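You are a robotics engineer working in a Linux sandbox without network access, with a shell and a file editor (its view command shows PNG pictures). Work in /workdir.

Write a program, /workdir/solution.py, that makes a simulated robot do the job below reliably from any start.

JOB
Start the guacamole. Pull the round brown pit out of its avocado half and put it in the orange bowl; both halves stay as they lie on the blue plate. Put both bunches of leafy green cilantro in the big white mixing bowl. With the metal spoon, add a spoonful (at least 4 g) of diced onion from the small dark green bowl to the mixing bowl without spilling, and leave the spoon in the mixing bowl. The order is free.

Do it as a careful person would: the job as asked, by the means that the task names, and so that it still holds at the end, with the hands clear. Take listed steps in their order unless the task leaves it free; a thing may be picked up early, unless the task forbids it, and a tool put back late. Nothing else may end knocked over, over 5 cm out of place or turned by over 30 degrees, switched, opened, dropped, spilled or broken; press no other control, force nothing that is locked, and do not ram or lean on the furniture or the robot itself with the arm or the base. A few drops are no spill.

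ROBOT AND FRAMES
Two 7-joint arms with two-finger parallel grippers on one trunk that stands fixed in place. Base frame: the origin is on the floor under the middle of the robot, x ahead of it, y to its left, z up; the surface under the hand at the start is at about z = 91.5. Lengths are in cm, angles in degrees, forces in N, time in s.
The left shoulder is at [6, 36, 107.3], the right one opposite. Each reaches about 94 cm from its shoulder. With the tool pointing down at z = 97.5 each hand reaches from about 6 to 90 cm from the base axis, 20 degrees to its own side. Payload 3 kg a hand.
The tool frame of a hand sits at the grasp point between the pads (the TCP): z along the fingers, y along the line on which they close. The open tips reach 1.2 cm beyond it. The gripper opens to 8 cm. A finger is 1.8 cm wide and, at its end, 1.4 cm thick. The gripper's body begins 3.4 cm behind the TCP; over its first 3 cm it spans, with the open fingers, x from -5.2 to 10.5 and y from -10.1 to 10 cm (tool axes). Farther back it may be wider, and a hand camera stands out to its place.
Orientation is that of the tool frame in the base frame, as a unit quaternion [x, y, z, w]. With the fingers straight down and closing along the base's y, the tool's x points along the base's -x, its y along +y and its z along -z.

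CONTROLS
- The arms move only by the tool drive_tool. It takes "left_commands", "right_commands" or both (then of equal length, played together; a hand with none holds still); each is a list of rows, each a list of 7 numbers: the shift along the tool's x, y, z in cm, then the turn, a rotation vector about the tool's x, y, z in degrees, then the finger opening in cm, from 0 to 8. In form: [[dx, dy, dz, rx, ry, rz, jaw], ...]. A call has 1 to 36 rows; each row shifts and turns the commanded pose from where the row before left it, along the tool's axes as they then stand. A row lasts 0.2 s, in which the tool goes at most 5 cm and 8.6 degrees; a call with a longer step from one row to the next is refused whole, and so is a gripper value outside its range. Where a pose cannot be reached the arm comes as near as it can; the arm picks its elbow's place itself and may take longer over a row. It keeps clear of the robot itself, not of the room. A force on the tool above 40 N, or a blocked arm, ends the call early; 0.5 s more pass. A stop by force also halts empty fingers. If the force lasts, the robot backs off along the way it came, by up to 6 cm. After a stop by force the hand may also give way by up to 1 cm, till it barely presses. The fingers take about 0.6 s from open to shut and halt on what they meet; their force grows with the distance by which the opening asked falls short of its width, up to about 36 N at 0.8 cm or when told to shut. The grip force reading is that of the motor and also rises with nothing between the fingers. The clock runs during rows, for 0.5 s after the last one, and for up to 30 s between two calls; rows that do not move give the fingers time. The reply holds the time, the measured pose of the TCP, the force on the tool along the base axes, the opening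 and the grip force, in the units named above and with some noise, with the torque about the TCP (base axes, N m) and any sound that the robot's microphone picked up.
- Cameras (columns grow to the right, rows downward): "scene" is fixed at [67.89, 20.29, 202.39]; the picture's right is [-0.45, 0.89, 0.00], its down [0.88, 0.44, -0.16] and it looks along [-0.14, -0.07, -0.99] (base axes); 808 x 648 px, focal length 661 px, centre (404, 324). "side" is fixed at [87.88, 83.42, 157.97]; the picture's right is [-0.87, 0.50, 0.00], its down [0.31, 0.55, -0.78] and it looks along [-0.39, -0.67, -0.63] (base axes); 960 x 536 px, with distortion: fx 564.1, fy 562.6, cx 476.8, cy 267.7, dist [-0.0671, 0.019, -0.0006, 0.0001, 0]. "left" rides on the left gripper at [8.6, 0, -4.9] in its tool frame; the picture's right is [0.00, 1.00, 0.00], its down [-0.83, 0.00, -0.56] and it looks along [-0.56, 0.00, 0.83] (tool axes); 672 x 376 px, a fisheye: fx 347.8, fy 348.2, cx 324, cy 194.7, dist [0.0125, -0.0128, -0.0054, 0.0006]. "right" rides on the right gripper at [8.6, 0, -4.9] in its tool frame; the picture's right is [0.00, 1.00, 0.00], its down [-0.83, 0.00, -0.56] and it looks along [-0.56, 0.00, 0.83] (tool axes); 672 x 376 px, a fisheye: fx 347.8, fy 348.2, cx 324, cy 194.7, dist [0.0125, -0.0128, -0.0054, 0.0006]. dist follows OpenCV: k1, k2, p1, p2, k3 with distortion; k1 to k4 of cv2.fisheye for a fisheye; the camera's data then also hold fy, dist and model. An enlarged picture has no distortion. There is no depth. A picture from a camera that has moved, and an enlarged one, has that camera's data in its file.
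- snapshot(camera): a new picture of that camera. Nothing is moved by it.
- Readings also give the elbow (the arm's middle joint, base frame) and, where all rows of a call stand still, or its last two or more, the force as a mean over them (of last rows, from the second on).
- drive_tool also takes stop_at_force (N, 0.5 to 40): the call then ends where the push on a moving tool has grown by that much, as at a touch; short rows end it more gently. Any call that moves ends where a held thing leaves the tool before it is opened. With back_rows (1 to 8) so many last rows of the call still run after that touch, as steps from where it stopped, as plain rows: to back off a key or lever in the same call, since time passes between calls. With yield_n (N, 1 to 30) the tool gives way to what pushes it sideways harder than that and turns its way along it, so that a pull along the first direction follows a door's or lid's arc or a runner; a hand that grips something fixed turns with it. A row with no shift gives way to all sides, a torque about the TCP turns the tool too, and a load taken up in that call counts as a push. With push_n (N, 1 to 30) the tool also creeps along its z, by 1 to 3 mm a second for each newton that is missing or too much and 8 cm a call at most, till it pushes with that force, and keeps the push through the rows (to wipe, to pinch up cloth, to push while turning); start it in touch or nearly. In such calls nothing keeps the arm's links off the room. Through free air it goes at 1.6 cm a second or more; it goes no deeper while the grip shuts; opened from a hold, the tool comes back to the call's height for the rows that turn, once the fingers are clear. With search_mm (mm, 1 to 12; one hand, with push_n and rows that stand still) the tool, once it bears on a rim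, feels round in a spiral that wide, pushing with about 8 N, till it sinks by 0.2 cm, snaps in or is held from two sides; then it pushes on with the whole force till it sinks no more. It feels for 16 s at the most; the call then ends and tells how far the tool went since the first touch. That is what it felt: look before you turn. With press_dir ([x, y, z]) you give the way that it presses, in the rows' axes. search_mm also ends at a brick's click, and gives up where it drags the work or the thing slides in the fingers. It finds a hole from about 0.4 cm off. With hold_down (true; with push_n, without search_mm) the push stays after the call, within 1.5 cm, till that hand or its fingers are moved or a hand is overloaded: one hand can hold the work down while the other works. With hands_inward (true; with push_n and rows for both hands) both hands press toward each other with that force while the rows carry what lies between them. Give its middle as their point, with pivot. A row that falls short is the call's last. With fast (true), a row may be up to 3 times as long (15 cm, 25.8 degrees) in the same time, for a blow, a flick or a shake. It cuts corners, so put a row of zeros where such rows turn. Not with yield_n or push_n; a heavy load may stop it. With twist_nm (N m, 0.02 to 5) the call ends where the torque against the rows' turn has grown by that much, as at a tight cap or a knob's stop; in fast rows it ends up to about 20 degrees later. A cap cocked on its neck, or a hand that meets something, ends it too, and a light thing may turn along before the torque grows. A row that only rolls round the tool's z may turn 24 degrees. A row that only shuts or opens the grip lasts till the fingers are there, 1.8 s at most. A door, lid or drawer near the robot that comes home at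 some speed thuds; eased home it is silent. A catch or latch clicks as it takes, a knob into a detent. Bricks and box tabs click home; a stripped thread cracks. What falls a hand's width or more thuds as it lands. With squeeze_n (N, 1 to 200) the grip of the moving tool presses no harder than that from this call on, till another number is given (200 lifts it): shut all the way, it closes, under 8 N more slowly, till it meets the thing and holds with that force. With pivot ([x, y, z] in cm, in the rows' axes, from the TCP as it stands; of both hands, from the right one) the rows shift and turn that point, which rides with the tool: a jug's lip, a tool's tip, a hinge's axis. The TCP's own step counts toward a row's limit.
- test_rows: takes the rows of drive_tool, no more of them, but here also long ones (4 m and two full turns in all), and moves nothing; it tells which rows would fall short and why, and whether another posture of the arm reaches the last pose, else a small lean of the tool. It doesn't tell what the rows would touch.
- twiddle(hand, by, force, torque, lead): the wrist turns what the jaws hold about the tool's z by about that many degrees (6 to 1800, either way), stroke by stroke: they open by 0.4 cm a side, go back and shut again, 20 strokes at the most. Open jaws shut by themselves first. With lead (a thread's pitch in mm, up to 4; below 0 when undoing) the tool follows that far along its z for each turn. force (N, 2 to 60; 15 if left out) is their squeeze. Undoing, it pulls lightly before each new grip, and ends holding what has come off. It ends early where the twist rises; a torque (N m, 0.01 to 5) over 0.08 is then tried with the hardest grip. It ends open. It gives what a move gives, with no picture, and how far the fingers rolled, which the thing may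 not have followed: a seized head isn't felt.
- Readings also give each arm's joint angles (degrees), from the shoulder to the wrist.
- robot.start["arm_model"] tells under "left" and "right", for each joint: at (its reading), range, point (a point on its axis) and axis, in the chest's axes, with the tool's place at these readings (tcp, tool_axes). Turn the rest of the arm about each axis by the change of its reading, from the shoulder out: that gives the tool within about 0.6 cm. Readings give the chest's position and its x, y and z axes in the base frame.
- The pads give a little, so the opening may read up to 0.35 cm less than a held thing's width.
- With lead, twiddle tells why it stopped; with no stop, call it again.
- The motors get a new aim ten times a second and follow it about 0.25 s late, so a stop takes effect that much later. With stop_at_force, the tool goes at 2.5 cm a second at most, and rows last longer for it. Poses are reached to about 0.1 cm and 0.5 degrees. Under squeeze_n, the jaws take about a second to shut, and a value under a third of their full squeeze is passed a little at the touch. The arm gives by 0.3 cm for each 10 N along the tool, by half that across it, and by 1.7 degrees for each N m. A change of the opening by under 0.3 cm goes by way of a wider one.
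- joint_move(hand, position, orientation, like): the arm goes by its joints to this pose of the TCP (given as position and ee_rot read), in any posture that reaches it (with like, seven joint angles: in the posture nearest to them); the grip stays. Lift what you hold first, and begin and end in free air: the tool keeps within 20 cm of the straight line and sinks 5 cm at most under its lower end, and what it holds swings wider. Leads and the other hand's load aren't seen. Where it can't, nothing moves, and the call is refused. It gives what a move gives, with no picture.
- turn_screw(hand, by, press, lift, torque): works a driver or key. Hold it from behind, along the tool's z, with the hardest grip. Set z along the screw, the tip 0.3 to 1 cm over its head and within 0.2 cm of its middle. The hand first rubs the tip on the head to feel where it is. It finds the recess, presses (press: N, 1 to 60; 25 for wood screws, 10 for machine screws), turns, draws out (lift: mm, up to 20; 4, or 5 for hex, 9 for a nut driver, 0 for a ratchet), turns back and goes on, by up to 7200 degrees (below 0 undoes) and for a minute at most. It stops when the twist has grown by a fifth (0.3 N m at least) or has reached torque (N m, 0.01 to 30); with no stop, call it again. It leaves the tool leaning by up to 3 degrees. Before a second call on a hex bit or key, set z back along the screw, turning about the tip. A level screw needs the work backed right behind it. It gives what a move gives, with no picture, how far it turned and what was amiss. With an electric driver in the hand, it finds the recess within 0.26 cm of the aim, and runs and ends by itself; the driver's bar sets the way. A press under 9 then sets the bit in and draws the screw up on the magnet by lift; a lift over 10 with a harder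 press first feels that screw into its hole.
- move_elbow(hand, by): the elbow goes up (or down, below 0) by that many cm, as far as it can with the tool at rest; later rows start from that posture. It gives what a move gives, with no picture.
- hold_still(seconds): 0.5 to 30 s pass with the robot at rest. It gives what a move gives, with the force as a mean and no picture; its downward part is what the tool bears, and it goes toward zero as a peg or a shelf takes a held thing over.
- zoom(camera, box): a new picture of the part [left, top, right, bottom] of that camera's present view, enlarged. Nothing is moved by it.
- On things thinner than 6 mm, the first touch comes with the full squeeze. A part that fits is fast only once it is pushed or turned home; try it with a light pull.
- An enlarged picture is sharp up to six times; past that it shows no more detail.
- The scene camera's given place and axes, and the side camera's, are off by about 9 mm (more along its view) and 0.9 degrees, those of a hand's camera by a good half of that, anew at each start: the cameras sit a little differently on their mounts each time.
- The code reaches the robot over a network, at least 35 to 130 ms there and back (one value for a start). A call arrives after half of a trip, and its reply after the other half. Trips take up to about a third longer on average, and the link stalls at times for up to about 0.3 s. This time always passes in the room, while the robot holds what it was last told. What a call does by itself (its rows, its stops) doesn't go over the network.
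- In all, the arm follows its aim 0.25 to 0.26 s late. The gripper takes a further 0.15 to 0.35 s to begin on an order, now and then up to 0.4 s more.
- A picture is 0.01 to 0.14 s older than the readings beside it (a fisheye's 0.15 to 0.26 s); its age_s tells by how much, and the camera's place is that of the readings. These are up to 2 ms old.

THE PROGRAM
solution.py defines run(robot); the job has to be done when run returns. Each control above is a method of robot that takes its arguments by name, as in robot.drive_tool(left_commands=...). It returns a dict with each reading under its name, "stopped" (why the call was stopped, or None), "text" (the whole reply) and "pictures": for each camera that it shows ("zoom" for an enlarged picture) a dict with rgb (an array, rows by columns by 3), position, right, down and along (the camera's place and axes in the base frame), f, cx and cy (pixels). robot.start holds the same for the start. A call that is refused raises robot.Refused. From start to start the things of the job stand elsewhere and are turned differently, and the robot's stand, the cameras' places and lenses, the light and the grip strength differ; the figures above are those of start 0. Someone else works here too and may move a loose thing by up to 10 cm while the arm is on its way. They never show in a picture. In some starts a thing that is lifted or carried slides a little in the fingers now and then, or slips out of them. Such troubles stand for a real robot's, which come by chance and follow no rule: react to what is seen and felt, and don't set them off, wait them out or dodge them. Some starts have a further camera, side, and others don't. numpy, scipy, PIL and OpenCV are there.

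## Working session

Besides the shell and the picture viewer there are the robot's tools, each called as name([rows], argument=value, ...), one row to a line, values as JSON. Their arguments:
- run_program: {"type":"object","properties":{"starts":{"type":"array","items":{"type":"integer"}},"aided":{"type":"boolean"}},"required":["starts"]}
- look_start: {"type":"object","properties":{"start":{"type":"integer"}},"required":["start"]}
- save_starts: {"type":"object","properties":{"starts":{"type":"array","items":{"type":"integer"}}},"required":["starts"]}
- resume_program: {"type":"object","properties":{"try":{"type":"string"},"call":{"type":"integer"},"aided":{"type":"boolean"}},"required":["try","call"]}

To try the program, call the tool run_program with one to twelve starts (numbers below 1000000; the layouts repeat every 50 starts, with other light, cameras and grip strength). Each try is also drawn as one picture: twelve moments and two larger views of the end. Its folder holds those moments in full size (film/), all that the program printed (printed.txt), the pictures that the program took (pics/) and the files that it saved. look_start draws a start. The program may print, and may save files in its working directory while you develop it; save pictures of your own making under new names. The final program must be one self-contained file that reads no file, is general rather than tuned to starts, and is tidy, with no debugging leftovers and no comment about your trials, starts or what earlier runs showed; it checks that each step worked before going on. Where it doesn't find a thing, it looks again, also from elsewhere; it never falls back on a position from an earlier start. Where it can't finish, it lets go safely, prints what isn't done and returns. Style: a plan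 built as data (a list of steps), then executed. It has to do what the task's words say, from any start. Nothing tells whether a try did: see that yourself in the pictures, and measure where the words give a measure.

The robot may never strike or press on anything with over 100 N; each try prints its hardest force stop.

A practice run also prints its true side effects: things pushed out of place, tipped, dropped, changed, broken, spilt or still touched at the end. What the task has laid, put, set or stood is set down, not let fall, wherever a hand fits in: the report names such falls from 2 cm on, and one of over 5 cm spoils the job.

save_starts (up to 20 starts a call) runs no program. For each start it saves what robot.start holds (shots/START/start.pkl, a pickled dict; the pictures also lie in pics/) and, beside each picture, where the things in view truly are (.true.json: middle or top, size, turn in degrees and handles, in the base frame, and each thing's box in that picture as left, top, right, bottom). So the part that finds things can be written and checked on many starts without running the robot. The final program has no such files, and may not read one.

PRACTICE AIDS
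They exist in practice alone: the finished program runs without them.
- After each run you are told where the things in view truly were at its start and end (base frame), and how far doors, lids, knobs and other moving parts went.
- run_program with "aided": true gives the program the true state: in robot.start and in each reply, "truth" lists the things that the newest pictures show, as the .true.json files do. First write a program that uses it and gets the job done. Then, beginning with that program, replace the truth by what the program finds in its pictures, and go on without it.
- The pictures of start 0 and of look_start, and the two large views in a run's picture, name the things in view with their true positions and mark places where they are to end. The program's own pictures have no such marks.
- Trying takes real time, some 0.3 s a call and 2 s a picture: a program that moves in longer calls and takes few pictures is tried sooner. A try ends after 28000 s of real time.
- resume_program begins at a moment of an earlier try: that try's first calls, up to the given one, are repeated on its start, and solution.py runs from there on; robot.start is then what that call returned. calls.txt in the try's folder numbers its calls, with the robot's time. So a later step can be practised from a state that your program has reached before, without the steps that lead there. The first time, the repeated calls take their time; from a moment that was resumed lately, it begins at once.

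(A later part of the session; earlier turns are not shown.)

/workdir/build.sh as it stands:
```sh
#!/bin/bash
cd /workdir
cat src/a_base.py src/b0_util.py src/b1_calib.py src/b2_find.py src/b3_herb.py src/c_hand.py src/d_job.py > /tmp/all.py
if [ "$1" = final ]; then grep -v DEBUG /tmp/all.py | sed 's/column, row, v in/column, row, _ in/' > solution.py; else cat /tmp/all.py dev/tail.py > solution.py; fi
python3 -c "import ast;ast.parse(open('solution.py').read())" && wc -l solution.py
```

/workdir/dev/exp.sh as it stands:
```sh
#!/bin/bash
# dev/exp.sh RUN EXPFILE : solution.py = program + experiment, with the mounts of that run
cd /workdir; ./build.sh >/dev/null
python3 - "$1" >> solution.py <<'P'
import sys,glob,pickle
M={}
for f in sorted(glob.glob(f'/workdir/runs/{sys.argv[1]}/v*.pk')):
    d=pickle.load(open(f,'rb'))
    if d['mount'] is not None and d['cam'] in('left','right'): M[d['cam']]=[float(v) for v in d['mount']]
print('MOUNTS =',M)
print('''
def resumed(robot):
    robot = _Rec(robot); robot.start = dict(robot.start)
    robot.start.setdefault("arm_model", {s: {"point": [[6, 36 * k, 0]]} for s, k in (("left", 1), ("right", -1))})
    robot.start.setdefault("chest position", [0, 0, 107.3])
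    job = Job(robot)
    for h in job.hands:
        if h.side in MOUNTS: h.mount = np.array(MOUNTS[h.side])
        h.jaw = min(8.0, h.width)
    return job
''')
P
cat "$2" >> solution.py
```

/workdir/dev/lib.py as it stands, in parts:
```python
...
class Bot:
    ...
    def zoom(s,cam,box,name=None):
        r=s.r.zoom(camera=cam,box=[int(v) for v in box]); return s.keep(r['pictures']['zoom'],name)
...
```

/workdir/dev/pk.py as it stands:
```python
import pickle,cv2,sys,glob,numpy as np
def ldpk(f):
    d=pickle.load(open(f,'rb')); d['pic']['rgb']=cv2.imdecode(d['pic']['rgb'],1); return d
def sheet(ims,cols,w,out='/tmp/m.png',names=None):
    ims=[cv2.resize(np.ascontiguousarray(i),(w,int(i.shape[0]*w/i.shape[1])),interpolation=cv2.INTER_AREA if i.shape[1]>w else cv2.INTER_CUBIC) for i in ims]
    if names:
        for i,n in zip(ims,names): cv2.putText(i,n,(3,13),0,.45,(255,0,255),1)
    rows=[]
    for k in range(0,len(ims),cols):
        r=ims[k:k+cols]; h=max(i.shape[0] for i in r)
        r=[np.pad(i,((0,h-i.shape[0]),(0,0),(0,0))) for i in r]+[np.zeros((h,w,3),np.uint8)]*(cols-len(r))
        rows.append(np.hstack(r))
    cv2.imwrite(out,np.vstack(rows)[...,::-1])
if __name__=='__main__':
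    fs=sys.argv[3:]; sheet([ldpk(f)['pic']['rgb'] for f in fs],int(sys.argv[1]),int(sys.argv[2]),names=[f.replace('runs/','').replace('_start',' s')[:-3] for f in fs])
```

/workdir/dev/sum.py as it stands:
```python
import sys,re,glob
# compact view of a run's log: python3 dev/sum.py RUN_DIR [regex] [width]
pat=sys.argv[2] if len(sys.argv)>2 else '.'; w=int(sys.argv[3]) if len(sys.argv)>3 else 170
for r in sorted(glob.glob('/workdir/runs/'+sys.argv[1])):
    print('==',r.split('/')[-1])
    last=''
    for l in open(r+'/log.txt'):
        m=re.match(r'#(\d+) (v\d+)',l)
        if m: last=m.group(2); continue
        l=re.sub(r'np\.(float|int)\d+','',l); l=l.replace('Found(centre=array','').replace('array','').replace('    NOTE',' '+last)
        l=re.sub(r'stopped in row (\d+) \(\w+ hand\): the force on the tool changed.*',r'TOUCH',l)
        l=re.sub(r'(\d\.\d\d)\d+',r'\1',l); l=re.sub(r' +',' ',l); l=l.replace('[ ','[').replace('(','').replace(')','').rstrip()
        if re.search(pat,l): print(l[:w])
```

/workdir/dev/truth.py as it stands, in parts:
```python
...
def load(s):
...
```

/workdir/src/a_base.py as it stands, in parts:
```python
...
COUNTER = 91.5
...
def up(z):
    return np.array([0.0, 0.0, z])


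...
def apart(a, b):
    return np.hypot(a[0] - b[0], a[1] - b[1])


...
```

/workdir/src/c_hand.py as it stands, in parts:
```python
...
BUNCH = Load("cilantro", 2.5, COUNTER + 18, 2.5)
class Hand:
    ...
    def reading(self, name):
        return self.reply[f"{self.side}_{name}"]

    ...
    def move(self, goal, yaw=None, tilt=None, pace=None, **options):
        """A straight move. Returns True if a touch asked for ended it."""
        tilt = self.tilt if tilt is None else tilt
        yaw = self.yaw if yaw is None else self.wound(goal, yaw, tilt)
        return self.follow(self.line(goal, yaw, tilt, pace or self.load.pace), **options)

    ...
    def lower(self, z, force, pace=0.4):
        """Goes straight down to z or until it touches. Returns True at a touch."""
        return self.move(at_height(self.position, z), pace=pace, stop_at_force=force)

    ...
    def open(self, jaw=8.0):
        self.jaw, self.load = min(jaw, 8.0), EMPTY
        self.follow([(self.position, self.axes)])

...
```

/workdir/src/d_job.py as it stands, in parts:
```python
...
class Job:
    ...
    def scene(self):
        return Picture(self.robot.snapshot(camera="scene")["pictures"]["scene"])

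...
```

View /tmp/m.png

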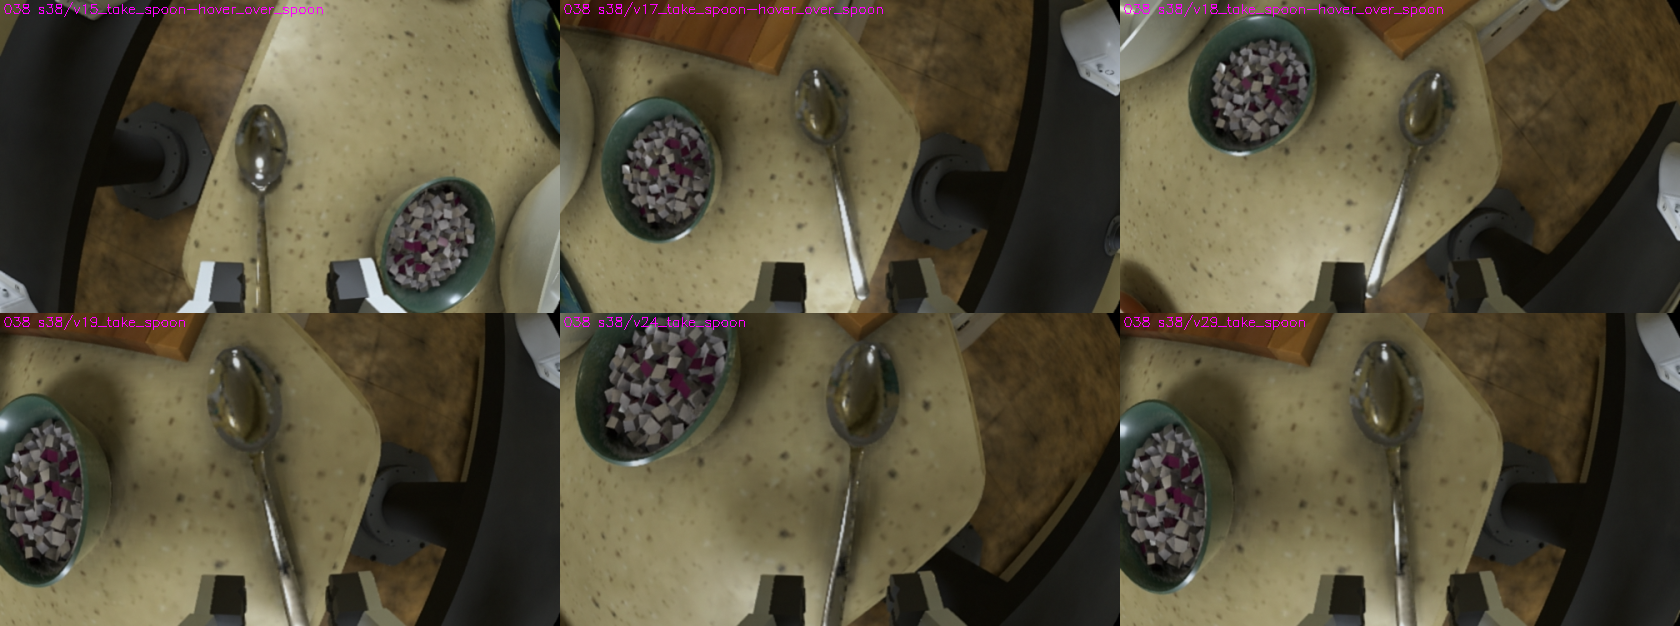

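```bash
cd /workdir; python3 dev/sum.py '038_start42' 'lower_onto|roll|grip|take_spoon \[|put_back|left the' 190 | head -60;  python3 dev/sum.py '038_start37' 'lower_onto|roll|grip|take_spoon \[|put_back|left the|room|spoon \[|leave' 190 | head -60
```

```text
== 038_start42
#28 59.3 grip<take_pit [71.92 35.35 96.29] w 3.14 F [-0.1, -0.7, 2.0] [-10 26 12 100 -7 55 -76]
#29 60.0 grip<take_pit [71.92 35.35 96.29] w 3.13 F [-0.4, -0.1, 2.4] [-10 26 12 100 -7 55 -76]
#43 84.2 travel<approach<look_down_on<take_spoon [50.45 12.36 110.67] w 4.52 F [0.0, 0.2, 0.1] [26 -22 2 148 -15 21 -157]
#45 92.1 travel<approach<hover_over_spoon<take_spoon [43.85 23.28 109.57] w 3.02 F [0.8, 0.6, -0.5] [-26 -20 27 134 37 87 46]
#46 95.2 travel<approach<hover_over_spoon<take_spoon [42.68 25.4 105.12] w 3.02 F [0.2, 0.6, 0.2] [-30 -39 31 156 61 66 71]
#48 97.8 travel<approach<hover_over_spoon<take_spoon [43.35 26.51 105.06] w 3.02 F [0.3, 0.4, 0.3] [-31 -35 30 154 58 67 67]
#50 100.9 travel<poise_over_spoon<take_spoon [43.22 26.57 98.65] w 3.02 F [1.2, -0.6, 1.2] [-30 -27 33 158 63 57 60]
#51 101.9 settle<poise_over_spoon<take_spoon [43.19 26.48 98.64] w 3.02 F [-0.4, 0.5, 0.1] [-30 -27 33 158 62 58 60]
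 v16 roll -14.64 [[-0.1 , -0.32, 0.36, 2.73, -14.65], 0.51]
#53 105.8 move<lower<lower_onto_spoon<take_spoon [43.07 26.54 93.05] w 3.02 F [-0.9, -0.8, 0.5] [-30 -17 36 159 67 48 53]
#54 106.8 open<roll_fingers<take_spoon [43.07 26.54 93.06] w 2.03 F [1.2, 0.5, -0.8] [-30 -17 36 159 67 48 53]
#55 108.4 roll_fingers<take_spoon [43.24 26.62 93.46] w 2.02 F [-0.4, 1.7, 5.8] [-33 -13 34 154 56 56 65]
#56 109.5 grip<take_spoon [43.19 26.55 93.42] w 0.79 F [-0.5, 0.4, 5.1] [-33 -12 35 154 56 56 65]
#57 110.3 grip<take_spoon [43.19 26.55 93.42] w 0.79 F [-1.3, -0.2, 4.4] [-33 -12 35 154 56 56 65]
#58 111.9 take_spoon [43.1 26.58 96.38] w 0.79 F [0.2, -0.3, -0.4] [-34 -18 35 154 55 62 67]
 v17 grip Seatslide=0.20, sag=0.92, across=-0.08, roll=9.91 [[0.2 , 0.93, -0.08, 9.91], 0.66]
#63 132.5 travel<put_back<add_onion [43.22 26.58 105.35] w 0.79 F [0.1, 0.2, -0.9] [-31 -36 30 154 56 68 68]
#64 134.3 travel<put_back<add_onion [43.16 26.58 99.5 ] w 0.79 F [-0.7, -0.8, 0.3] [-31 -29 34 158 61 59 62]
#65 138.5 move<lower<put_back<add_onion [43.18 26.54 93.6 ] w 0.78 F [0.5, 0.5, 0.5] [-31 -19 37 159 66 49 54] TOUCH
#66 139.7 open<put_back<add_onion [43.18 26.54 93.6 ] w 1.81 F [-0.5, -0.9, -0.3] [-31 -19 37 159 66 49 54]
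#70 149.5 travel<park<wide_views<survey<take_spoon [34.83 47.91 126.23] w 3.3 F [-0.4, -0.1, -0.2] [-21 -43 -1 129 -1 94 -22]
#72 159.9 travel<approach<look_down_on<take_spoon [50.4 13.2 110.54] w 3.3 F [0.2, 0.2, 1.0] [34 -22 -8 148 -25 22 -149]
#74 168.0 travel<approach<hover_over_spoon<take_spoon [44.55 23.66 109.63] w 3.01 F [0.8, -0.1, 0.4] [-6 -17 9 134 33 84 50]
#75 171.0 travel<approach<hover_over_spoon<take_spoon [43.48 25.68 105.02] w 3.01 F [-1.1, -0.7, 0.3] [-12 -33 15 157 52 56 77]
#77 174.2 travel<poise_over_spoon<take_spoon [43.57 26.52 98.53] w 3.01 F [-1.0, 0.4, 0.3] [-10 -24 15 160 58 47 67]
#78 175.2 settle<poise_over_spoon<take_spoon [43.46 26.56 98.53] w 3.01 F [-0.5, -0.2, -0.7] [-10 -24 15 160 58 47 67]
 v21 roll -5.71 [[0.04, 0.05, 0.22, -0.49, -5.72], 0.48]
#80 179.2 move<lower<lower_onto_spoon<take_spoon [43.45 26.45 93.11] w 3.01 F [-1.0, 0.7, 0.2] [-8 -15 16 161 67 40 58]
#81 180.4 grip<take_spoon [43.44 26.45 93.11] w 0.82 F [0.8, 0.3, 0.4] [-8 -15 16 161 67 39 57]
#82 181.2 grip<take_spoon [43.44 26.45 93.11] w 0.82 F [0.5, -0.4, 0.6] [-8 -15 16 161 67 39 57]
#83 182.8 take_spoon [43.38 26.55 96.03] w 0.82 F [-0.8, 0.9, -1.3] [-9 -21 15 161 62 43 63]
 v22 grip Seatslide=-0.13, sag=0.10, across=-0.01, roll=-18.38 [[-0.13, 0.11, -0.02, -18.38], 0.75]
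#88 203.4 travel<put_back<add_onion [43.48 26.44 105.39] w 0.21 F [0.6, 0.1, 0.8] [-12 -33 14 156 51 58 75]
#89 205.3 travel<put_back<add_onion [43.41 26.49 98.97] w 0.18 F [0.2, -0.5, -0.9] [-10 -25 15 160 58 48 68]
#90 209.2 move<lower<put_back<add_onion [43.46 26.45 93.86] w 0.17 F [0.3, 0.7, 0.8] [-8 -17 16 161 66 41 59] TOUCH
#91 210.4 open<put_back<add_onion [43.46 26.45 93.86] w 1.8 F [-0.8, 0.4, -0.3] [-8 -17 16 161 66 41 59]
#95 220.2 travel<park<wide_views<survey<take_spoon [34.73 48.18 126.11] w 3.28 F [-0.4, -0.1, -0.3] [-3 -44 -12 129 -9 95 -12]
#96 221.5 park<wide_views<survey<take_spoon [34.99 48. 126.32] w 3.28 F [-0.9, 0.1, 0.1] [-21 -42 -1 128 -1 94 -22]
#98 232.0 travel<approach<look_down_on<take_spoon [50.43 13.22 110.66] w 3.28 F [-0.5, 0.2, -0.1] [34 -22 -8 148 -24 22 -150]
#100 240.0 travel<approach<hover_over_spoon<take_spoon [44.08 24.31 109.5 ] w 3.02 F [-0.3, 0.1, -0.4] [-7 -18 9 135 32 84 49]
#101 242.3 travel<approach<hover_over_spoon<take_spoon [43.48 25.63 105.02] w 3.02 F [0.2, 0.3, -0.2] [-10 -24 10 149 43 68 61]
#103 245.5 travel<poise_over_spoon<take_spoon [43.52 26.53 98.42] w 3.02 F [0.2, -0.6, -0.3] [-9 -17 10 152 46 59 54]
#104 246.4 settle<poise_over_spoon<take_spoon [43.66 26.37 98.64] w 3.02 F [0.8, -0.5, 0.6] [-9 -17 10 152 46 59 55]
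 v26 roll -14.34 [[-0.02, 0.07, 0.28, -0.23, -14.35], 0.54]
#106 250.5 move<lower<lower_onto_spoon<take_spoon [43.73 26.44 93.26] w 3.02 F [-0.5, -0.2, 0.3] [-8 -10 11 154 50 52 48]
#107 251.6 open<roll_fingers<take_spoon [43.74 26.45 93.26] w 1.98 F [0.9, -0.3, -0.6] [-8 -10 11 154 50 52 48]
#108 253.2 roll_fingers<take_spoon [43.92 26.42 93.68] w 1.98 F [-0.2, -0.6, 0.2] [-9 -5 11 147 40 61 60]
#109 254.4 grip<take_spoon [43.93 26.41 93.66] w 0.84 F [-0.8, 0.7, 0.2] [-9 -5 11 147 40 61 60]
#110 255.2 grip<take_spoon [43.93 26.41 93.66] w 0.84 F [-0.7, 0.4, -0.1] [-9 -5 11 147 40 61 60]
#111 256.7 take_spoon [43.8 26.36 96.64] w 0.16 F [0.5, 0.3, 1.1] [-10 -9 10 147 39 65 63]
#112 257.9 move<rise<travel<approach<hold_spoon_over<measure_seat<add_onion [43.71 26.3 97.22] w 0.01 F [-0.5, -0.1, -0.4] [-8 -14 10 151 44 59 57] stopped in row 3 left hand: the held thing
#116 267.1 travel<park<wide_views<survey<take_spoon [35.19 47.96 126.38] w 1.5 F [-0.1, -0.4, -0.2] [-3 -43 -12 128 -8 95 -12]
#117 268.3 park<wide_views<survey<take_spoon [35.01 48.03 126.3 ] w 1.5 F [-0.5, 0.1, -0.7] [-21 -42 -1 129 0 94 -22]
#119 278.7 travel<approach<look_down_on<take_spoon [50.24 13.18 110.47] w 1.5 F [-0.5, 0.1, 0.2] [34 -22 -7 149 -24 21 -150]
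#121 286.7 travel<approach<hover_over_spoon<take_spoon [43.51 25.08 109.54] w 3.02 F [0.5, 0.7, -0.3] [-6 -18 8 135 31 85 48]
#122 289.1 travel<approach<hover_over_spoon<take_spoon [42.71 26.29 105. ] w 3.02 F [-0.8, -0.8, -0.3] [-11 -26 11 149 42 70 59]
#124 291.9 travel<approach<hover_over_spoon<take_spoon [43.4 27.09 105. ] w 3.02 F [-0.2, -0.7, -0.1] [-12 -24 10 148 41 70 58]
#126 295.0 travel<poise_over_spoon<take_spoon [43.46 26.93 98.6 ] w 3.02 F [-0.2, -0.2, 0.9] [-11 -17 11 151 44 61 52]
#127 296.0 settle<poise_over_spoon<take_spoon [43.42 27.16 98.61] w 3.02 F [0.1, -0.2, -0.2] [-11 -17 11 151 44 62 52]
== 038_start37
 v01 spoon [47.23, 13.5 , 91.5 ], yaw=90.55 [0.72]
#28 58.3 grip<take_pit [76.83 35.24 96.32] w 3.13 F [-0.1, 0.1, 3.6] [-11 35 15 85 -10 61 -77]
#29 59.1 grip<take_pit [76.83 35.24 96.3 ] w 3.13 F [0.6, -0.8, 2.4] [-11 35 15 85 -10 61 -77]
#43 82.4 travel<approach<look_down_on<take_spoon [54.52 13.66 110.65] w 4.55 F [-0.1, 0.0, -0.3] [17 -16 7 143 -13 20 -158]
#45 87.3 travel<approach<hover_over_spoon<take_spoon [47.29 10.44 105.24] w 3.06 F [0.2, 0.4, -0.3] [-1 6 44 115 -28 87 -37]
 v14 spoon [48.06, 12.93, 91.5 ], yaw=89.47 [0.70]
#47 90.1 travel<approach<hover_over_spoon<take_spoon [48.11 9.93 105.28] w 3.06 F [0.2, -0.2, -0.4] [-1 8 44 114 -30 88 -37]
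 v15 spoon [48.09, 12.9 , 91.5 ], yaw=89.35 [0.71]
 v15 room [-1.57, -0.13, 0.12, 0.66] []
#49 92.7 move<rise<travel<turn_spoon_round<take_spoon [48.16 9.93 109.57] w 3.06 F [-0.2, -0.7, -0.3] [-1 5 44 110 -28 92 -41]
#50 95.8 travel<turn_spoon_round<take_spoon [48.12 13.79 104.5 ] w 3.06 F [0.3, -0.2, 0.4] [-4 -12 31 134 8 56 -69]
#51 97.4 travel<poise_over_spoon<turn_spoon_round<take_spoon [48.13 13.6 99.17] w 3.06 F [-0.4, 0.4, 0.1] [-4 -7 32 138 5 48 -66]
#52 98.3 settle<poise_over_spoon<turn_spoon_round<take_spoon [48.14 13.69 99.27] w 3.06 F [-0.2, 0.5, -0.2] [-4 -7 32 138 5 48 -67]
#53 101.7 move<lower<lower_onto_spoon<turn_spoon_round<take_spoon [48.05 13.79 93.78] w 3.06 F [-0.4, 0.4, -0.8] [-4 0 32 141 0 39 -63]
#54 102.9 grip<turn_spoon_round<take_spoon [48.09 13.81 93.81] w 0.57 F [0.4, 0.4, -0.1] [-4 0 32 141 0 39 -63]
#55 103.7 grip<turn_spoon_round<take_spoon [48.09 13.81 93.81] w 0.57 F [0.2, -0.5, -1.4] [-4 0 32 141 0 39 -63]
#56 105.3 move<rise<travel<turn_spoon_round<take_spoon [48.23 13.84 101.06] w 0.57 F [-0.3, 0.4, -0.4] [-7 -10 35 137 7 51 -68]
#57 112.1 travel<turn_spoon_round<take_spoon [48.13 12.06 96.76] w 0.57 F [-0.2, -0.2, -0.1] [-26 -4 55 138 5 44 108]
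#58 115.3 move<lower<turn_spoon_round<take_spoon [48.11 12.14 93.85] w 0.57 F [-0.1, 0.0, -1.3] [-26 1 55 140 -1 39 112]
#59 116.5 open<turn_spoon_round<take_spoon [48.14 12.07 93.87] w 2.95 F [-0.7, 0.7, -0.6] [-26 1 55 139 -2 40 114]
#60 118.5 move<rise<travel<approach<hover_over_spoon<take_spoon [47.99 12.17 109.62] w 2.95 F [0.3, -0.8, 0.0] [-23 -19 49 128 16 65 100]
#61 121.5 travel<approach<hover_over_spoon<take_spoon [48.13 16.02 105.11] w 2.95 F [0.0, 0.2, 0.8] [-16 -18 30 142 53 58 72]
 v16 spoon [48.4 , 12.95, 91.5 ], yaw=260.84 [0.53]
#63 124.7 travel<poise_over_spoon<take_spoon [49.15 17.46 98.61] w 2.95 F [0.0, -0.2, 0.4] [-16 -6 30 141 50 54 60]
#64 125.7 settle<poise_over_spoon<take_spoon [49.06 17.41 98.53] w 2.95 F [0.3, -1.3, 0.5] [-16 -7 30 141 50 54 60]
 v17 roll -1.47 [[-0.2 , -0.18, 0.65, 1.74, -1.47], 0.59]
#66 129.6 move<lower<lower_onto_spoon<take_spoon [49.12 17.41 93.02] w 2.95 F [0.2, 1.0, 1.2] [-15 1 30 142 52 45 56]
#67 130.8 grip<take_spoon [49.01 17.42 93.03] w 1.01 F [-0.8, 0.5, 4.0] [-15 1 30 142 51 46 56]
#68 131.6 grip<take_spoon [49.01 17.42 93.03] w 1.01 F [-0.6, -0.1, 3.1] [-15 1 30 142 51 46 56]
#69 133.2 take_spoon [49.16 17.42 95.96] w 0.0 F [-0.3, -0.5, -0.1] [-16 -3 30 142 50 50 59]
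#70 133.9 move<rise<travel<approach<hold_spoon_over<measure_seat<add_onion [49.14 17.42 95.96] w 0.0 F [0.5, -0.9, 0.1] [-16 -3 30 142 50 50 59] stopped in row 1 left hand: the held thing le
#74 143.2 travel<park<wide_views<survey<take_spoon [35. 48.07 126.33] w 1.5 F [-0.7, 0.0, 0.5] [-15 -42 -5 128 -3 94 -19]
 v18 spoon [47.43, 13.63, 91.5 ], yaw=262.98 [0.61]
#76 153.8 travel<approach<look_down_on<take_spoon [55.23 13. 110.57] w 1.5 F [1.0, 0.5, 0.0] [35 -14 -10 141 -23 21 -151]
#78 161.8 travel<approach<hover_over_spoon<take_spoon [48.36 16.34 109.44] w 2.99 F [-0.5, 0.3, -0.2] [13 -11 -1 129 35 74 63]
#79 164.0 travel<approach<hover_over_spoon<take_spoon [47.78 16.75 104.96] w 2.99 F [0.2, -0.3, -0.5] [13 -14 1 141 43 57 71]
 v20 spoon [48.55, 13.2 , 91.5 ], yaw=259.89 [0.51]
#81 166.8 travel<approach<hover_over_spoon<take_spoon [49.02 16.26 105. ] w 2.99 F [-0.4, -0.2, -0.5] [13 -11 1 138 42 59 69]
 v21 spoon [48.43, 13.14, 91.5 ], yaw=261.33 [0.59]
 v21 room [-1.22, 0.24, -0.36, 1.10] []
#83 169.5 move<rise<travel<turn_spoon_round<take_spoon [48.92 16.29 109.34] w 2.99 F [0.3, 0.5, -0.1] [12 -15 1 135 40 64 74]
#84 172.5 travel<turn_spoon_round<take_spoon [48.32 12.55 104.54] w 2.99 F [0.2, -0.5, 1.0] [11 -10 18 133 4 56 108]
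#85 174.1 travel<poise_over_spoon<turn_spoon_round<take_spoon [48.51 12.34 99.24] w 2.99 F [0.0, -0.1, 0.3] [11 -5 18 136 2 48 109]
#86 175.1 settle<poise_over_spoon<turn_spoon_round<take_spoon [48.27 12.41 99.13] w 2.99 F [-0.2, 0.8, -0.8] [11 -5 18 137 2 48 109]
#87 178.5 move<lower<lower_onto_spoon<turn_spoon_round<take_spoon [48.09 12.38 93.57] w 2.99 F [0.2, 0.4, -0.2] [11 1 18 140 0 39 111]
#88 179.7 grip<turn_spoon_round<take_spoon [48.08 12.37 93.59] w 0.59 F [1.2, 0.0, -0.1] [11 1 18 140 -1 40 111]
#89 180.5 grip<turn_spoon_round<take_spoon [48.08 12.37 93.59] w 0.59 F [0.8, -0.3, 0.5] [11 1 18 140 -1 40 111]
#90 182.1 move<rise<travel<turn_spoon_round<take_spoon [48.13 12.37 100.93] w 0.59 F [-0.1, -0.1, -0.1] [11 -7 18 136 2 51 109]
#91 188.9 travel<turn_spoon_round<take_spoon [48.34 14.04 96.76] w 0.59 F [-0.4, -0.1, -0.4] [21 -4 7 140 0 44 -71]
#92 192.0 move<lower<turn_spoon_round<take_spoon [48.35 13.99 93.71] w 0.59 F [0.4, -0.5, -0.2] [21 0 7 141 0 39 -71]
#93 193.2 open<turn_spoon_round<take_spoon [48.35 13.99 93.72] w 2.99 F [0.3, 0.2, 0.0] [21 0 7 141 0 39 -71]
#94 195.2 move<rise<travel<approach<hover_over_spoon<take_spoon [48.43 13.84 109.35] w 2.99 F [0.0, -0.8, 0.6] [21 -13 7 130 2 63 -72]
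#95 198.2 travel<approach<hover_over_spoon<take_spoon [47.81 10.33 104.92] w 2.99 F [-0.3, 0.7, 0.3] [24 3 18 119 -30 82 -45]
 v22 spoon [48.1 , 13.21, 91.5 ], yaw=82.65 [0.72]
#97 201.3 travel<poise_over_spoon<take_spoon [47.38 8.9 98.26] w 2.99 F [-0.9, -0.5, 0.6] [25 10 19 120 -32 76 -38]
#98 202.3 settle<poise_over_spoon<take_spoon [47.51 8.69 98.57] w 2.99 F [-0.4, -0.9, 0.8] [25 10 19 120 -32 77 -38]
 v23 roll 0.25 [[-0.13, 0.04, 0.4 , 0.12, 0.26], 0.72]
#100 206.2 move<lower<lower_onto_spoon<take_spoon [47.54 8.56 93.16] w 2.99 F [-0.3, 0.5, 0.4] [25 15 18 121 -34 72 -34]
#101 207.4 grip<take_spoon [47.52 8.61 93.15] w 0.98 F [0.4, 0.0, 0.7] [25 15 18 122 -34 71 -34]Exception ignored on flushing sys.stdout:
BrokenPipeError: [Errno 32] Broken pipe
```

```bash
cd /workdir; r=runs/038_start42; q=runs/038_start37; python3 dev/pk.py 3 560 $r/v16*.pk $r/v17*.pk $r/v21*.pk $r/v22*.pk $r/v26*.pk $r/v31*.pk $q/v17*.pk $q/v24*.pk $q/v29*.pk
```

```text
(no output)
```

View /tmp/m.png

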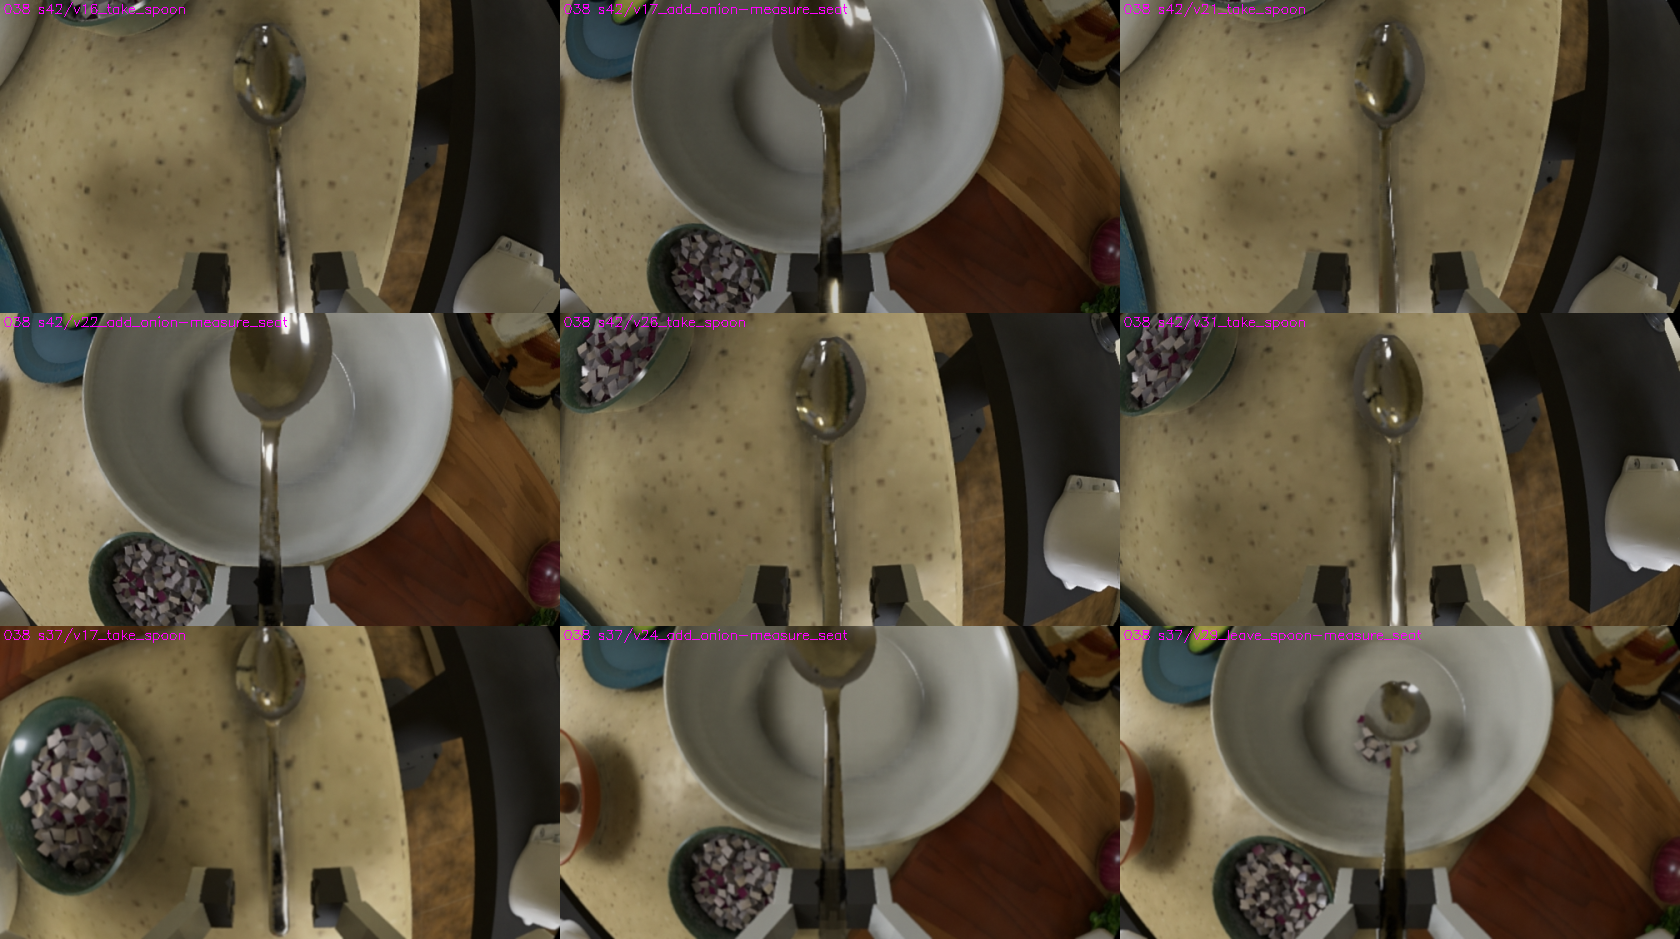

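```bash
cd /workdir; python3 dev/sum.py '038_start*' 'lower<put_bunch|ease|grip<take_bunch.*|rides|on counter|leaf area|open<release' 150 | awk '!/grip<take_bunch/ || !seen[$4 $5]++' | sed -E 's/\[-?[0-9]+ -?[0-9]+ -?[0-9]+ -?[0-9]+ -?[0-9]+ -?[0-9]+ -?[0-9]+\]//; s/F \[[^]]*\]//; s/^#[0-9]+ [0-9.]+ //; s/move<//' | awk '/^==/{print; next} /open<release/{next} {printf "%s | ", $0} /leaf area/{print ""}' | sed -E 's/\[[-0-9. ]+ [-0-9. ]+ ([0-9]+\.[0-9]*) ?\]/z\1/g; s/ +/ /g; s/<put_bunch//g; s/<take_bunch//g; s/<ease_stems_off_rim/ E/g' | cut -c1-420
```

```text
== 038_start34
 v30 on counter None [0.01, 0.50] | grip z97.65 w 4.9 | grip z97.65 w 4.88 | lower z102.75 w 4.86 TOUCH | release_bunch z103.84 w 8.01 | release_bunch z105.96 w 8.01 | v33 rides None [0.18] | release_bunch z109.82 w 8.01 | v34 leaf area 74.65 [] | 
 v38 on counter None [0.02, 0.46] | grip z97.64 w 5.58 | grip z97.62 w 4.89 stopped in row 1 right hand: the held thing left the | lower z102.65 w 4.65 TOUCH | release_bunch z103.73 w 8.0 | release_bunch z105.81 w 8.0 | v41 rides None [0.11] | release_bunch z109.67 w 8.0 | v42 leaf area 144.25 [] | 
== 038_start35
 v30 on counter None [0.00, 0.50] | grip z97.6 w 4.88 | lower z101.35 w 4.71 TOUCH | release_bunch z102.46 w 8.0 | release_bunch z104.47 w 8.0 | v33 rides None [0.13] | release_bunch z108.25 w 8.0 | v34 leaf area 82.78 [] | 
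 v37 on counter None [0.02, 0.45] | grip z97.46 w 4.76 | grip z97.46 w 4.79 | lower z102.96 w 4.65 TOUCH | release_bunch z103.99 w 7.97 | release_bunch z106.07 w 7.97 | v40 rides None [0.10] | release_bunch z109.85 w 7.97 | v41 leaf area 142.06 [] | 
== 038_start36
 v31 on counter None [0.01, 0.48] | grip z97.55 w 5.03 | grip z97.55 w 4.92 | lower z102.28 w 4.9 TOUCH | release_bunch z103.59 w 8.01 | release_bunch z105.96 w 8.01 | v34 rides None [0.17] | release_bunch z110.27 w 8.01 | v35 leaf area 61.79 [] | 
 v38 on counter None [0.03, 0.42] | grip z97.48 w 4.88 | lower z102.82 w 4.58 TOUCH | release_bunch z104.05 w 7.96 | release_bunch z106.44 w 7.96 | v57 rides None [0.13] | release_bunch z110.71 w 7.96 | v58 leaf area 144.25 [] | 
== 038_start37
 v37 on counter None [0.00, 0.50] | grip z97.52 w 4.9 | grip z97.52 w 4.88 | lower z101.84 w 4.71 TOUCH | release_bunch z102.99 w 8.0 | release_bunch z105.18 w 8.0 | v40 rides None [0.24] | release_bunch z109.23 w 8.0 | v41 leaf area 63.59 [] | 
 v44 on counter None [0.02, 0.44] | grip z97.4 w 5.0 | lower z102.46 w 4.64 TOUCH | release_bunch z103.65 w 7.99 | release_bunch z105.89 w 7.99 | v47 rides None [0.17] | release_bunch z110.03 w 7.99 | v48 leaf area 143.89 [] | 
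== 038_start38
 v44 on counter None [0.00, 0.50] | grip z97.66 w 5.03 | grip z97.66 w 4.92 | lower z101.28 w 4.82 TOUCH | release_bunch z102.46 w 8.0 | release_bunch z104.71 w 8.0 | v47 rides None [0.10] | release_bunch z108.75 w 8.0 | v48 leaf area 81.59 [] | 
 v52 on counter None [0.03, 0.45] | grip z97.7 w 4.88 | lower z102.87 w 4.7 TOUCH | release_bunch z103.92 w 7.98 | release_bunch z106.29 w 7.98 | v55 rides None [0.19] | release_bunch z110.4 w 7.98 | v56 leaf area 156.12 [] | 
== 038_start39
 v31 on counter None [0.0, 0.49] | grip z97.35 w 4.97 | lower z101.51 w 4.8 TOUCH | release_bunch z102.79 w 8.0 | release_bunch z105.09 w 8.0 | v34 rides None [0.25] | release_bunch z109.31 w 8.0 | v35 leaf area 64.26 [] | 
 v39 on counter None [0.01, 0.45] | grip z97.6 w 4.84 | lower z102.17 w 4.7 TOUCH | release_bunch z103.34 w 8.0 | release_bunch z105.7 w 8.0 | v42 rides None [0.13] | release_bunch z110.03 w 8.0 | v43 leaf area 145.65 [] | 
== 038_start40
 v30 on counter None [0.01, 0.50] | grip z97.62 w 4.96 | grip z97.61 w 4.97 | lower z101.83 w 4.81 TOUCH | release_bunch z103.05 w 8.0 | release_bunch z105.23 w 8.0 | v33 rides None [0.03] | release_bunch z109.22 w 8.0 | v34 leaf area 86.96 [] | 
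 v37 on counter None [0.02, 0.46] | grip z97.72 w 5.84 | grip z97.72 w 5.84 | lower z102.24 w 5.63 TOUCH | release_bunch z103.46 w 8.01 | release_bunch z105.69 w 8.01 | v40 rides None [0.07] | release_bunch z109.8 w 8.01 | v41 leaf area 164.25 [] | 
== 038_start41
 v32 on counter None [0.00, 0.50] | grip z97.71 w 5.01 | lower z102.36 w 4.87 TOUCH | release_bunch z103.4 w 7.97 | release_bunch z105.42 w 7.97 | v35 rides None [0.12] | release_bunch z109.23 w 7.97 | v36 leaf area 80.73 [] | 
 v40 on counter None [0.01, 0.46] | grip z97.55 w 4.85 | lower z103.09 w 4.69 TOUCH | release_bunch z104.13 w 7.96 | release_bunch z106.19 w 7.96 | v43 rides None [0.34] | release_bunch z110.03 w 7.96 | v44 leaf area 146.35 [] | 
== 038_start42
 v51 on counter None [0.00, 0.50] | grip z97.49 w 4.96 | lower z101.66 w 4.86 TOUCH | release_bunch z102.74 w 7.98 | release_bunch z105.14 w 7.98 | v54 rides None [0.22] | release_bunch z109.45 w 7.98 | v55 leaf area 61.06 [] | 
 v59 on counter None [0.03, 0.46] | grip z97.29 w 5.1 | lower z103.49 w 4.93 TOUCH | ease_stems_off_rim z103.9 w 4.95 | ease_stems_off_rim z104. w 4.94 | lower E z103.19 w 4.96 TOUCH | release_bunch z104.32 w 7.97 | release_bunch z106.76 w 7.97 | v62 rides None [0.08] | release_bunch z111. w 7.97 | v63 leaf area 142.53 [] | 
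== 038_start43
 v35 on counter None [0.00, 0.50] | grip z97.69 w 4.98 | lower z101.59 w 4.85 TOUCH | release_bunch z102.75 w 7.93 | release_bunch z104.85 w 7.93 | v38 rides None [0.31] | release_bunch z109.03 w 7.93 | v39 leaf area 62.26 [] | 
 v43 on counter None [0.02, 0.45] | grip z97.68 w 5.73 | grip z97.68 w 5.71 | lower z102.66 w 5.6 TOUCH | release_bunch z103.83 w 7.98 | release_bunch z106.04 w 7.98 | v46 rides None [0.06] | release_bunch z110.16 w 7.98 | v47 leaf area 144.82 [] | 
== 038_start44
 v30 on counter None [0.00, 0.50] | grip z97.49 w 4.95 | grip z97.49 w 4.88 | lower z101.48 w 4.83 TOUCH | release_bunch z102.64 w 8.01 | release_bunch z104.86 w 8.01 | v33 rides None [0.27] | release_bunch z108.9 w 8.01 | v34 leaf area 64.81 [] | 
 v38 on counter None [0.02, 0.45] | grip z97.47 w 4.82 | lower z102.37 w 4.63 TOUCH | release_bunch z103.52 w 7.95 | release_bunch z105.86 w 7.95 | v41 rides None [0.17] | release_bunch z109.74 w 7.95 | v42 leaf area 140.68 [] | 
== 038_start45
 v30 on counter None [0.00, 0.50] | grip z97.49 w 4.93 | lower z101.57 w 4.76 TOUCH | release_bunch z102.55 w 8.02 | release_bunch z104.81 w 8.02 | v33 rides None [0.20] | release_bunch z108.57 w 8.02 | v34 leaf area 58.10 [] | 
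 v37 on counter None [0.01, 0.46] | grip z97.53 w 4.87 | lower z105.14 w 4.61 TOUCH | ease_stems_off_rim z105.54 w 4.62 | ease_stems_off_rim z105.61 w 4.62 | lower E z104.73 w 4.62 TOUCH | ease_stems_off_rim z105.12 w 4.62 | ease_stems_off_rim z105.21 w 4.62 | lower E z104.41 w 4.58 TOUCH | release_bunch z105.41 w 7.98 | release_bunch z107.52 w 7.98 | v40 rides None [0.16] | release_bunch z111.27 w 7.98 | v41 leaf ar
```

```bash
cd /workdir; python3 dev/sum.py '038_start39' 'put_bunch|take_bunch' 170 | sed -n '8,40p'; ls runs/038_start39/film runs/038_start39/pics | head -30; ls dev; python3 - <<'E'
import json,glob
f=sorted(glob.glob('/workdir/shots/939/pics/*scene.true.json')+glob.glob('/workdir/shots/939/*scene.true.json'))
print(f)
T=json.load(open(f[0])); T=T['things'] if isinstance(T,dict) else T
for t in T:
    if 'cilantro' in t['name'] or 'mixing' in t['name'] or 'spoon' in t['name']: print(t)
E
```

```text
#106 225.5 travel<aim<use<take_bunch [59.73 6.37 108.31] w 8.01 F [-0.5, -0.7, -0.2] [14 33 41 78 -37 85 -62]
#107 226.5 settle<use<take_bunch [59.89 6.51 108.22] w 8.01 F [-1.1, -0.8, 0.3] [14 34 40 77 -37 85 -62]
#109 227.4 move<rise<travel<aim<use<take_bunch [60.04 6.55 109.53] w 8.01 F [0.4, -0.3, -0.8] [14 33 40 75 -37 87 -63]
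#110 231.2 travel<aim<use<take_bunch [55.48 5.49 110.58] w 8.01 F [-0.3, 0.2, 0.7] [-14 6 56 120 -36 29 -132]
#111 232.1 settle<use<take_bunch [55.44 5.5 110.69] w 8.01 F [-0.2, 0.8, -0.9] [-14 6 56 119 -35 29 -132]
#113 236.2 travel<approach<take_bunch [66.6 -28.72 111.53] w 8.01 F [-0.3, 0.0, -0.6] [-23 -4 29 126 5 28 -186]
#115 239.4 travel<approach<take_bunch [68.65 -29.24 111.44] w 8.01 F [0.1, 0.2, -0.5] [-24 0 30 122 -4 29 -174]
#117 242.7 move<take_bunch [68.99 -29.54 104.31] w 8.01 F [-0.4, -0.5, 0.1] [-28 8 34 126 -11 20 -172]
#118 243.7 settle<take_bunch [69.08 -29.46 103.83] w 8.01 F [-0.8, -0.1, 0.6] [-28 8 34 126 -11 19 -172]
#120 244.6 move<straddle<take_bunch [69.08 -29.45 103.83] w 8.01 F [0.4, -0.3, 0.4] [-28 8 34 126 -11 19 -172]
#121 249.2 move<lower<straddle<take_bunch [69.05 -29.43 97.36] w 8.01 F [-0.5, -0.7, -0.5] [-22 15 26 127 -23 11 -162]
#122 252.3 grip<take_bunch [69.05 -29.43 97.35] w 4.97 F [0.2, -0.5, -0.9] [-22 15 26 127 -23 11 -162]
#123 253.1 grip<take_bunch [69.05 -29.43 97.36] w 4.9 F [0.8, 0.3, 0.2] [-22 15 26 127 -23 11 -162]
#124 255.9 move<take_bunch [69.02 -29.37 109.22] w 4.9 F [-0.1, 0.7, 0.1] [-30 3 36 123 -3 26 -178]
#125 260.9 travel<approach<put_bunch [73.42 10.34 109.41] w 4.89 F [0.4, -0.2, 0.5] [16 49 36 53 -29 68 -169]
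#127 262.3 travel<put_bunch [73.12 10.23 109.48] w 4.89 F [0.2, -1.3, -0.7] [16 50 36 52 -29 69 -170]
#128 266.7 move<lower<put_bunch [73.16 10.32 101.51] w 4.8 F [0.2, 0.0, -0.3] [14 51 35 62 -31 59 -167] TOUCH
#129 267.9 open<release_bunch<put_bunch [73.16 10.31 101.53] w 8.0 F [0.7, 0.1, 0.8] [14 51 35 62 -31 59 -167]
#130 269.1 move<release_bunch<put_bunch [72.91 10.15 102.79] w 8.0 F [-0.1, -0.1, -0.3] [14 50 35 62 -30 60 -167]
#132 271.1 move<release_bunch<put_bunch [72.64 9.87 105.09] w 8.0 F [0.0, 0.6, 0.6] [14 48 36 62 -30 62 -168]
#134 273.2 move<release_bunch<put_bunch [71.86 9.48 109.31] w 8.0 F [0.0, 0.5, 0.0] [14 45 36 60 -28 66 -168]
#137 283.3 travel<park<wide_views<survey<take_bunch [34.7 -47.8 126.46] w 8.0 F [-0.3, 0.1, 0.1] [-23 -43 0 129 0 94 -23]
#139 302.6 travel<approach<take_bunch [66.89 -36.63 111.62] w 8.0 F [0.3, 0.0, -0.8] [14 -3 -15 126 5 28 -191]
#141 305.9 travel<approach<take_bunch [69.11 -37.96 111.63] w 8.0 F [0.1, -0.1, -0.4] [14 0 -16 121 8 30 -194]
#143 309.3 move<take_bunch [69.14 -37.93 104.05] w 8.0 F [-0.3, 0.7, -0.1] [13 6 -14 126 15 19 -200]
#144 310.3 settle<take_bunch [69.31 -37.88 103.98] w 8.0 F [-0.4, 0.2, 0.5] [13 7 -15 125 14 20 -199]
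#146 311.2 move<straddle<take_bunch [69.32 -37.88 104.01] w 8.0 F [0.2, 0.5, -0.3] [13 7 -15 125 14 20 -199]
#147 315.7 move<lower<straddle<take_bunch [69.34 -37.82 97.61] w 8.0 F [-0.3, -0.2, 0.5] [4 13 -5 127 19 12 -203]
#148 318.7 grip<take_bunch [69.3 -37.83 97.6 ] w 4.84 F [0.0, 0.5, -0.1] [4 13 -5 127 19 12 -203]
#149 319.5 grip<take_bunch [69.3 -37.83 97.6 ] w 4.77 F [0.0, -0.2, -0.5] [4 13 -5 127 19 12 -203]
#150 322.7 move<take_bunch [69.36 -37.85 109.63] w 4.78 F [0.0, 0.1, 0.2] [6 2 -8 122 9 27 -195]
#151 327.8 travel<approach<put_bunch [76.83 5.62 109.52] w 4.71 F [0.2, 0.2, -0.4] [27 46 6 52 -3 64 -182]
#153 329.3 travel<put_bunch [76.72 6.09 109.52] w 4.71 F [0.2, -0.4, -0.3] [27 46 6 51 -4 65 -182]
runs/038_start39/film:
00_0s.png
01_30s.png
02_57s.png
03_74s.png
04_95s.png
05_114s.png
06_144s.png
07_175s.png
08_211s.png
09_252s.png
10_303s.png
11_352s.png

runs/038_start39/pics:
000_left.json
000_left.png
000_right.json
000_right.png
000_scene.json
000_scene.png
000_side.json
000_side.png
006_scene.json
006_scene.png
010_left.json
010_left.png
013_left.json
013_left.png
017_left.json
__pycache__
ed.py
env.py
exp.sh
lib.py
m1.png
m2.png
mont.py
ortho.py
pk.py
scoop1.py
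sp.py
stub.py
sum.py
tail.py
truth.py
['/workdir/shots/939/pics/000_scene.true.json']
{'name': 'cilantro bunch', 'centre': [69.8, -31.5, 96.7], 'size': [20.8, 7.4, 6.3], 'yaw': -180.0, 'tilt': 0, 'foot_top_z': [93.5, 99.8], 'box': [353, 540, 484, 602]}
{'name': 'mixing bowl', 'centre': [77.0, 9.5, 96.3], 'size': [22.0, 22.0, 9.6], 'yaw': -180.0, 'tilt': 0, 'foot_top_z': [91.5, 101.1], 'box': [455, 289, 577, 406]}
{'name': 'cilantro bunch', 'centre': [69.1, -37.1, 97.3], 'size': [20.2, 5.6, 7.5], 'yaw': 180.0, 'tilt': 0, 'foot_top_z': [93.5, 101.0], 'box': [339, 578, 473, 641]}
{'name': 'spoon', 'centre': [47.6, 13.4, 92.4], 'size': [18.9, 3.9, 1.8], 'yaw': 94.0, 'tilt': 0, 'foot_top_z': [91.5, 93.3], 'handles': [[47.8, 10.8, 92.3]], 'box': [356, 261, 386, 348]}
```

```bash
cd /workdir; sed -n '124,130p' runs/038_start39/calls.txt | cut -c1-150; cat > /tmp/e1.py <<'E'
def tr(job, tag, shot=True):
    r = job.robot.r.snapshot(camera="side")
    T = r['truth']; T = T['things'] if isinstance(T, dict) else T
    h = job.hand
    b = min([t for t in T if t['name']=='cilantro bunch'], key=lambda t: apart(t['centre'], h.position))
    m = [t for t in T if t['name']=='mixing bowl'][0]
    print(tag, 'hand', h.position, 'tilt %.0f yaw %.0f'%(h.tilt,h.yaw), 'w', h.width, 'F', h.reading('force'), '| bunch', b['centre'], 'tilt', b['tilt'], 'yaw', b['yaw'], b['foot_top_z'], 'bowl', m['centre'][:2])
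    if shot:
        x0,y0,x1,y1 = m['box']; cx,cy=(x0+x1)//2,(y0+y1)//2-20
        z = job.robot.r.zoom(camera="side", box=[int(cx-110),int(cy-80),int(cx+110),int(cy+80)])
        cv2.imwrite(f'e_{tag}.png', z['pictures']['zoom']['rgb'][...,::-1])
def run(robot):
    job = resumed(robot); h = job.hand = job.hands[1]; h.jaw = 0; h.load = BUNCH
    tr(job, '0over')
    h.lower(COUNTER + 8, 3, 0.5); tr(job, '1touch')
    h.lower(COUNTER + 8, 3, 0.3); tr(job, '2touch')
    h.lower(COUNTER + 8, 3, 0.3); tr(job, '3touch')
    h.open(); tr(job, '4open')
    h.move(h.position + up(6), pace=1); tr(job, '5away')
E
dev/exp.sh 038_start39 /tmp/e1.py
```

```text
124 255.9 s drive_tool
125 260.9 s drive_tool
126 260.9 s snapshot
127 262.3 s drive_tool
128 266.7 s drive_tool
129 267.9 s drive_tool
130 269.1 s drive_tool
```

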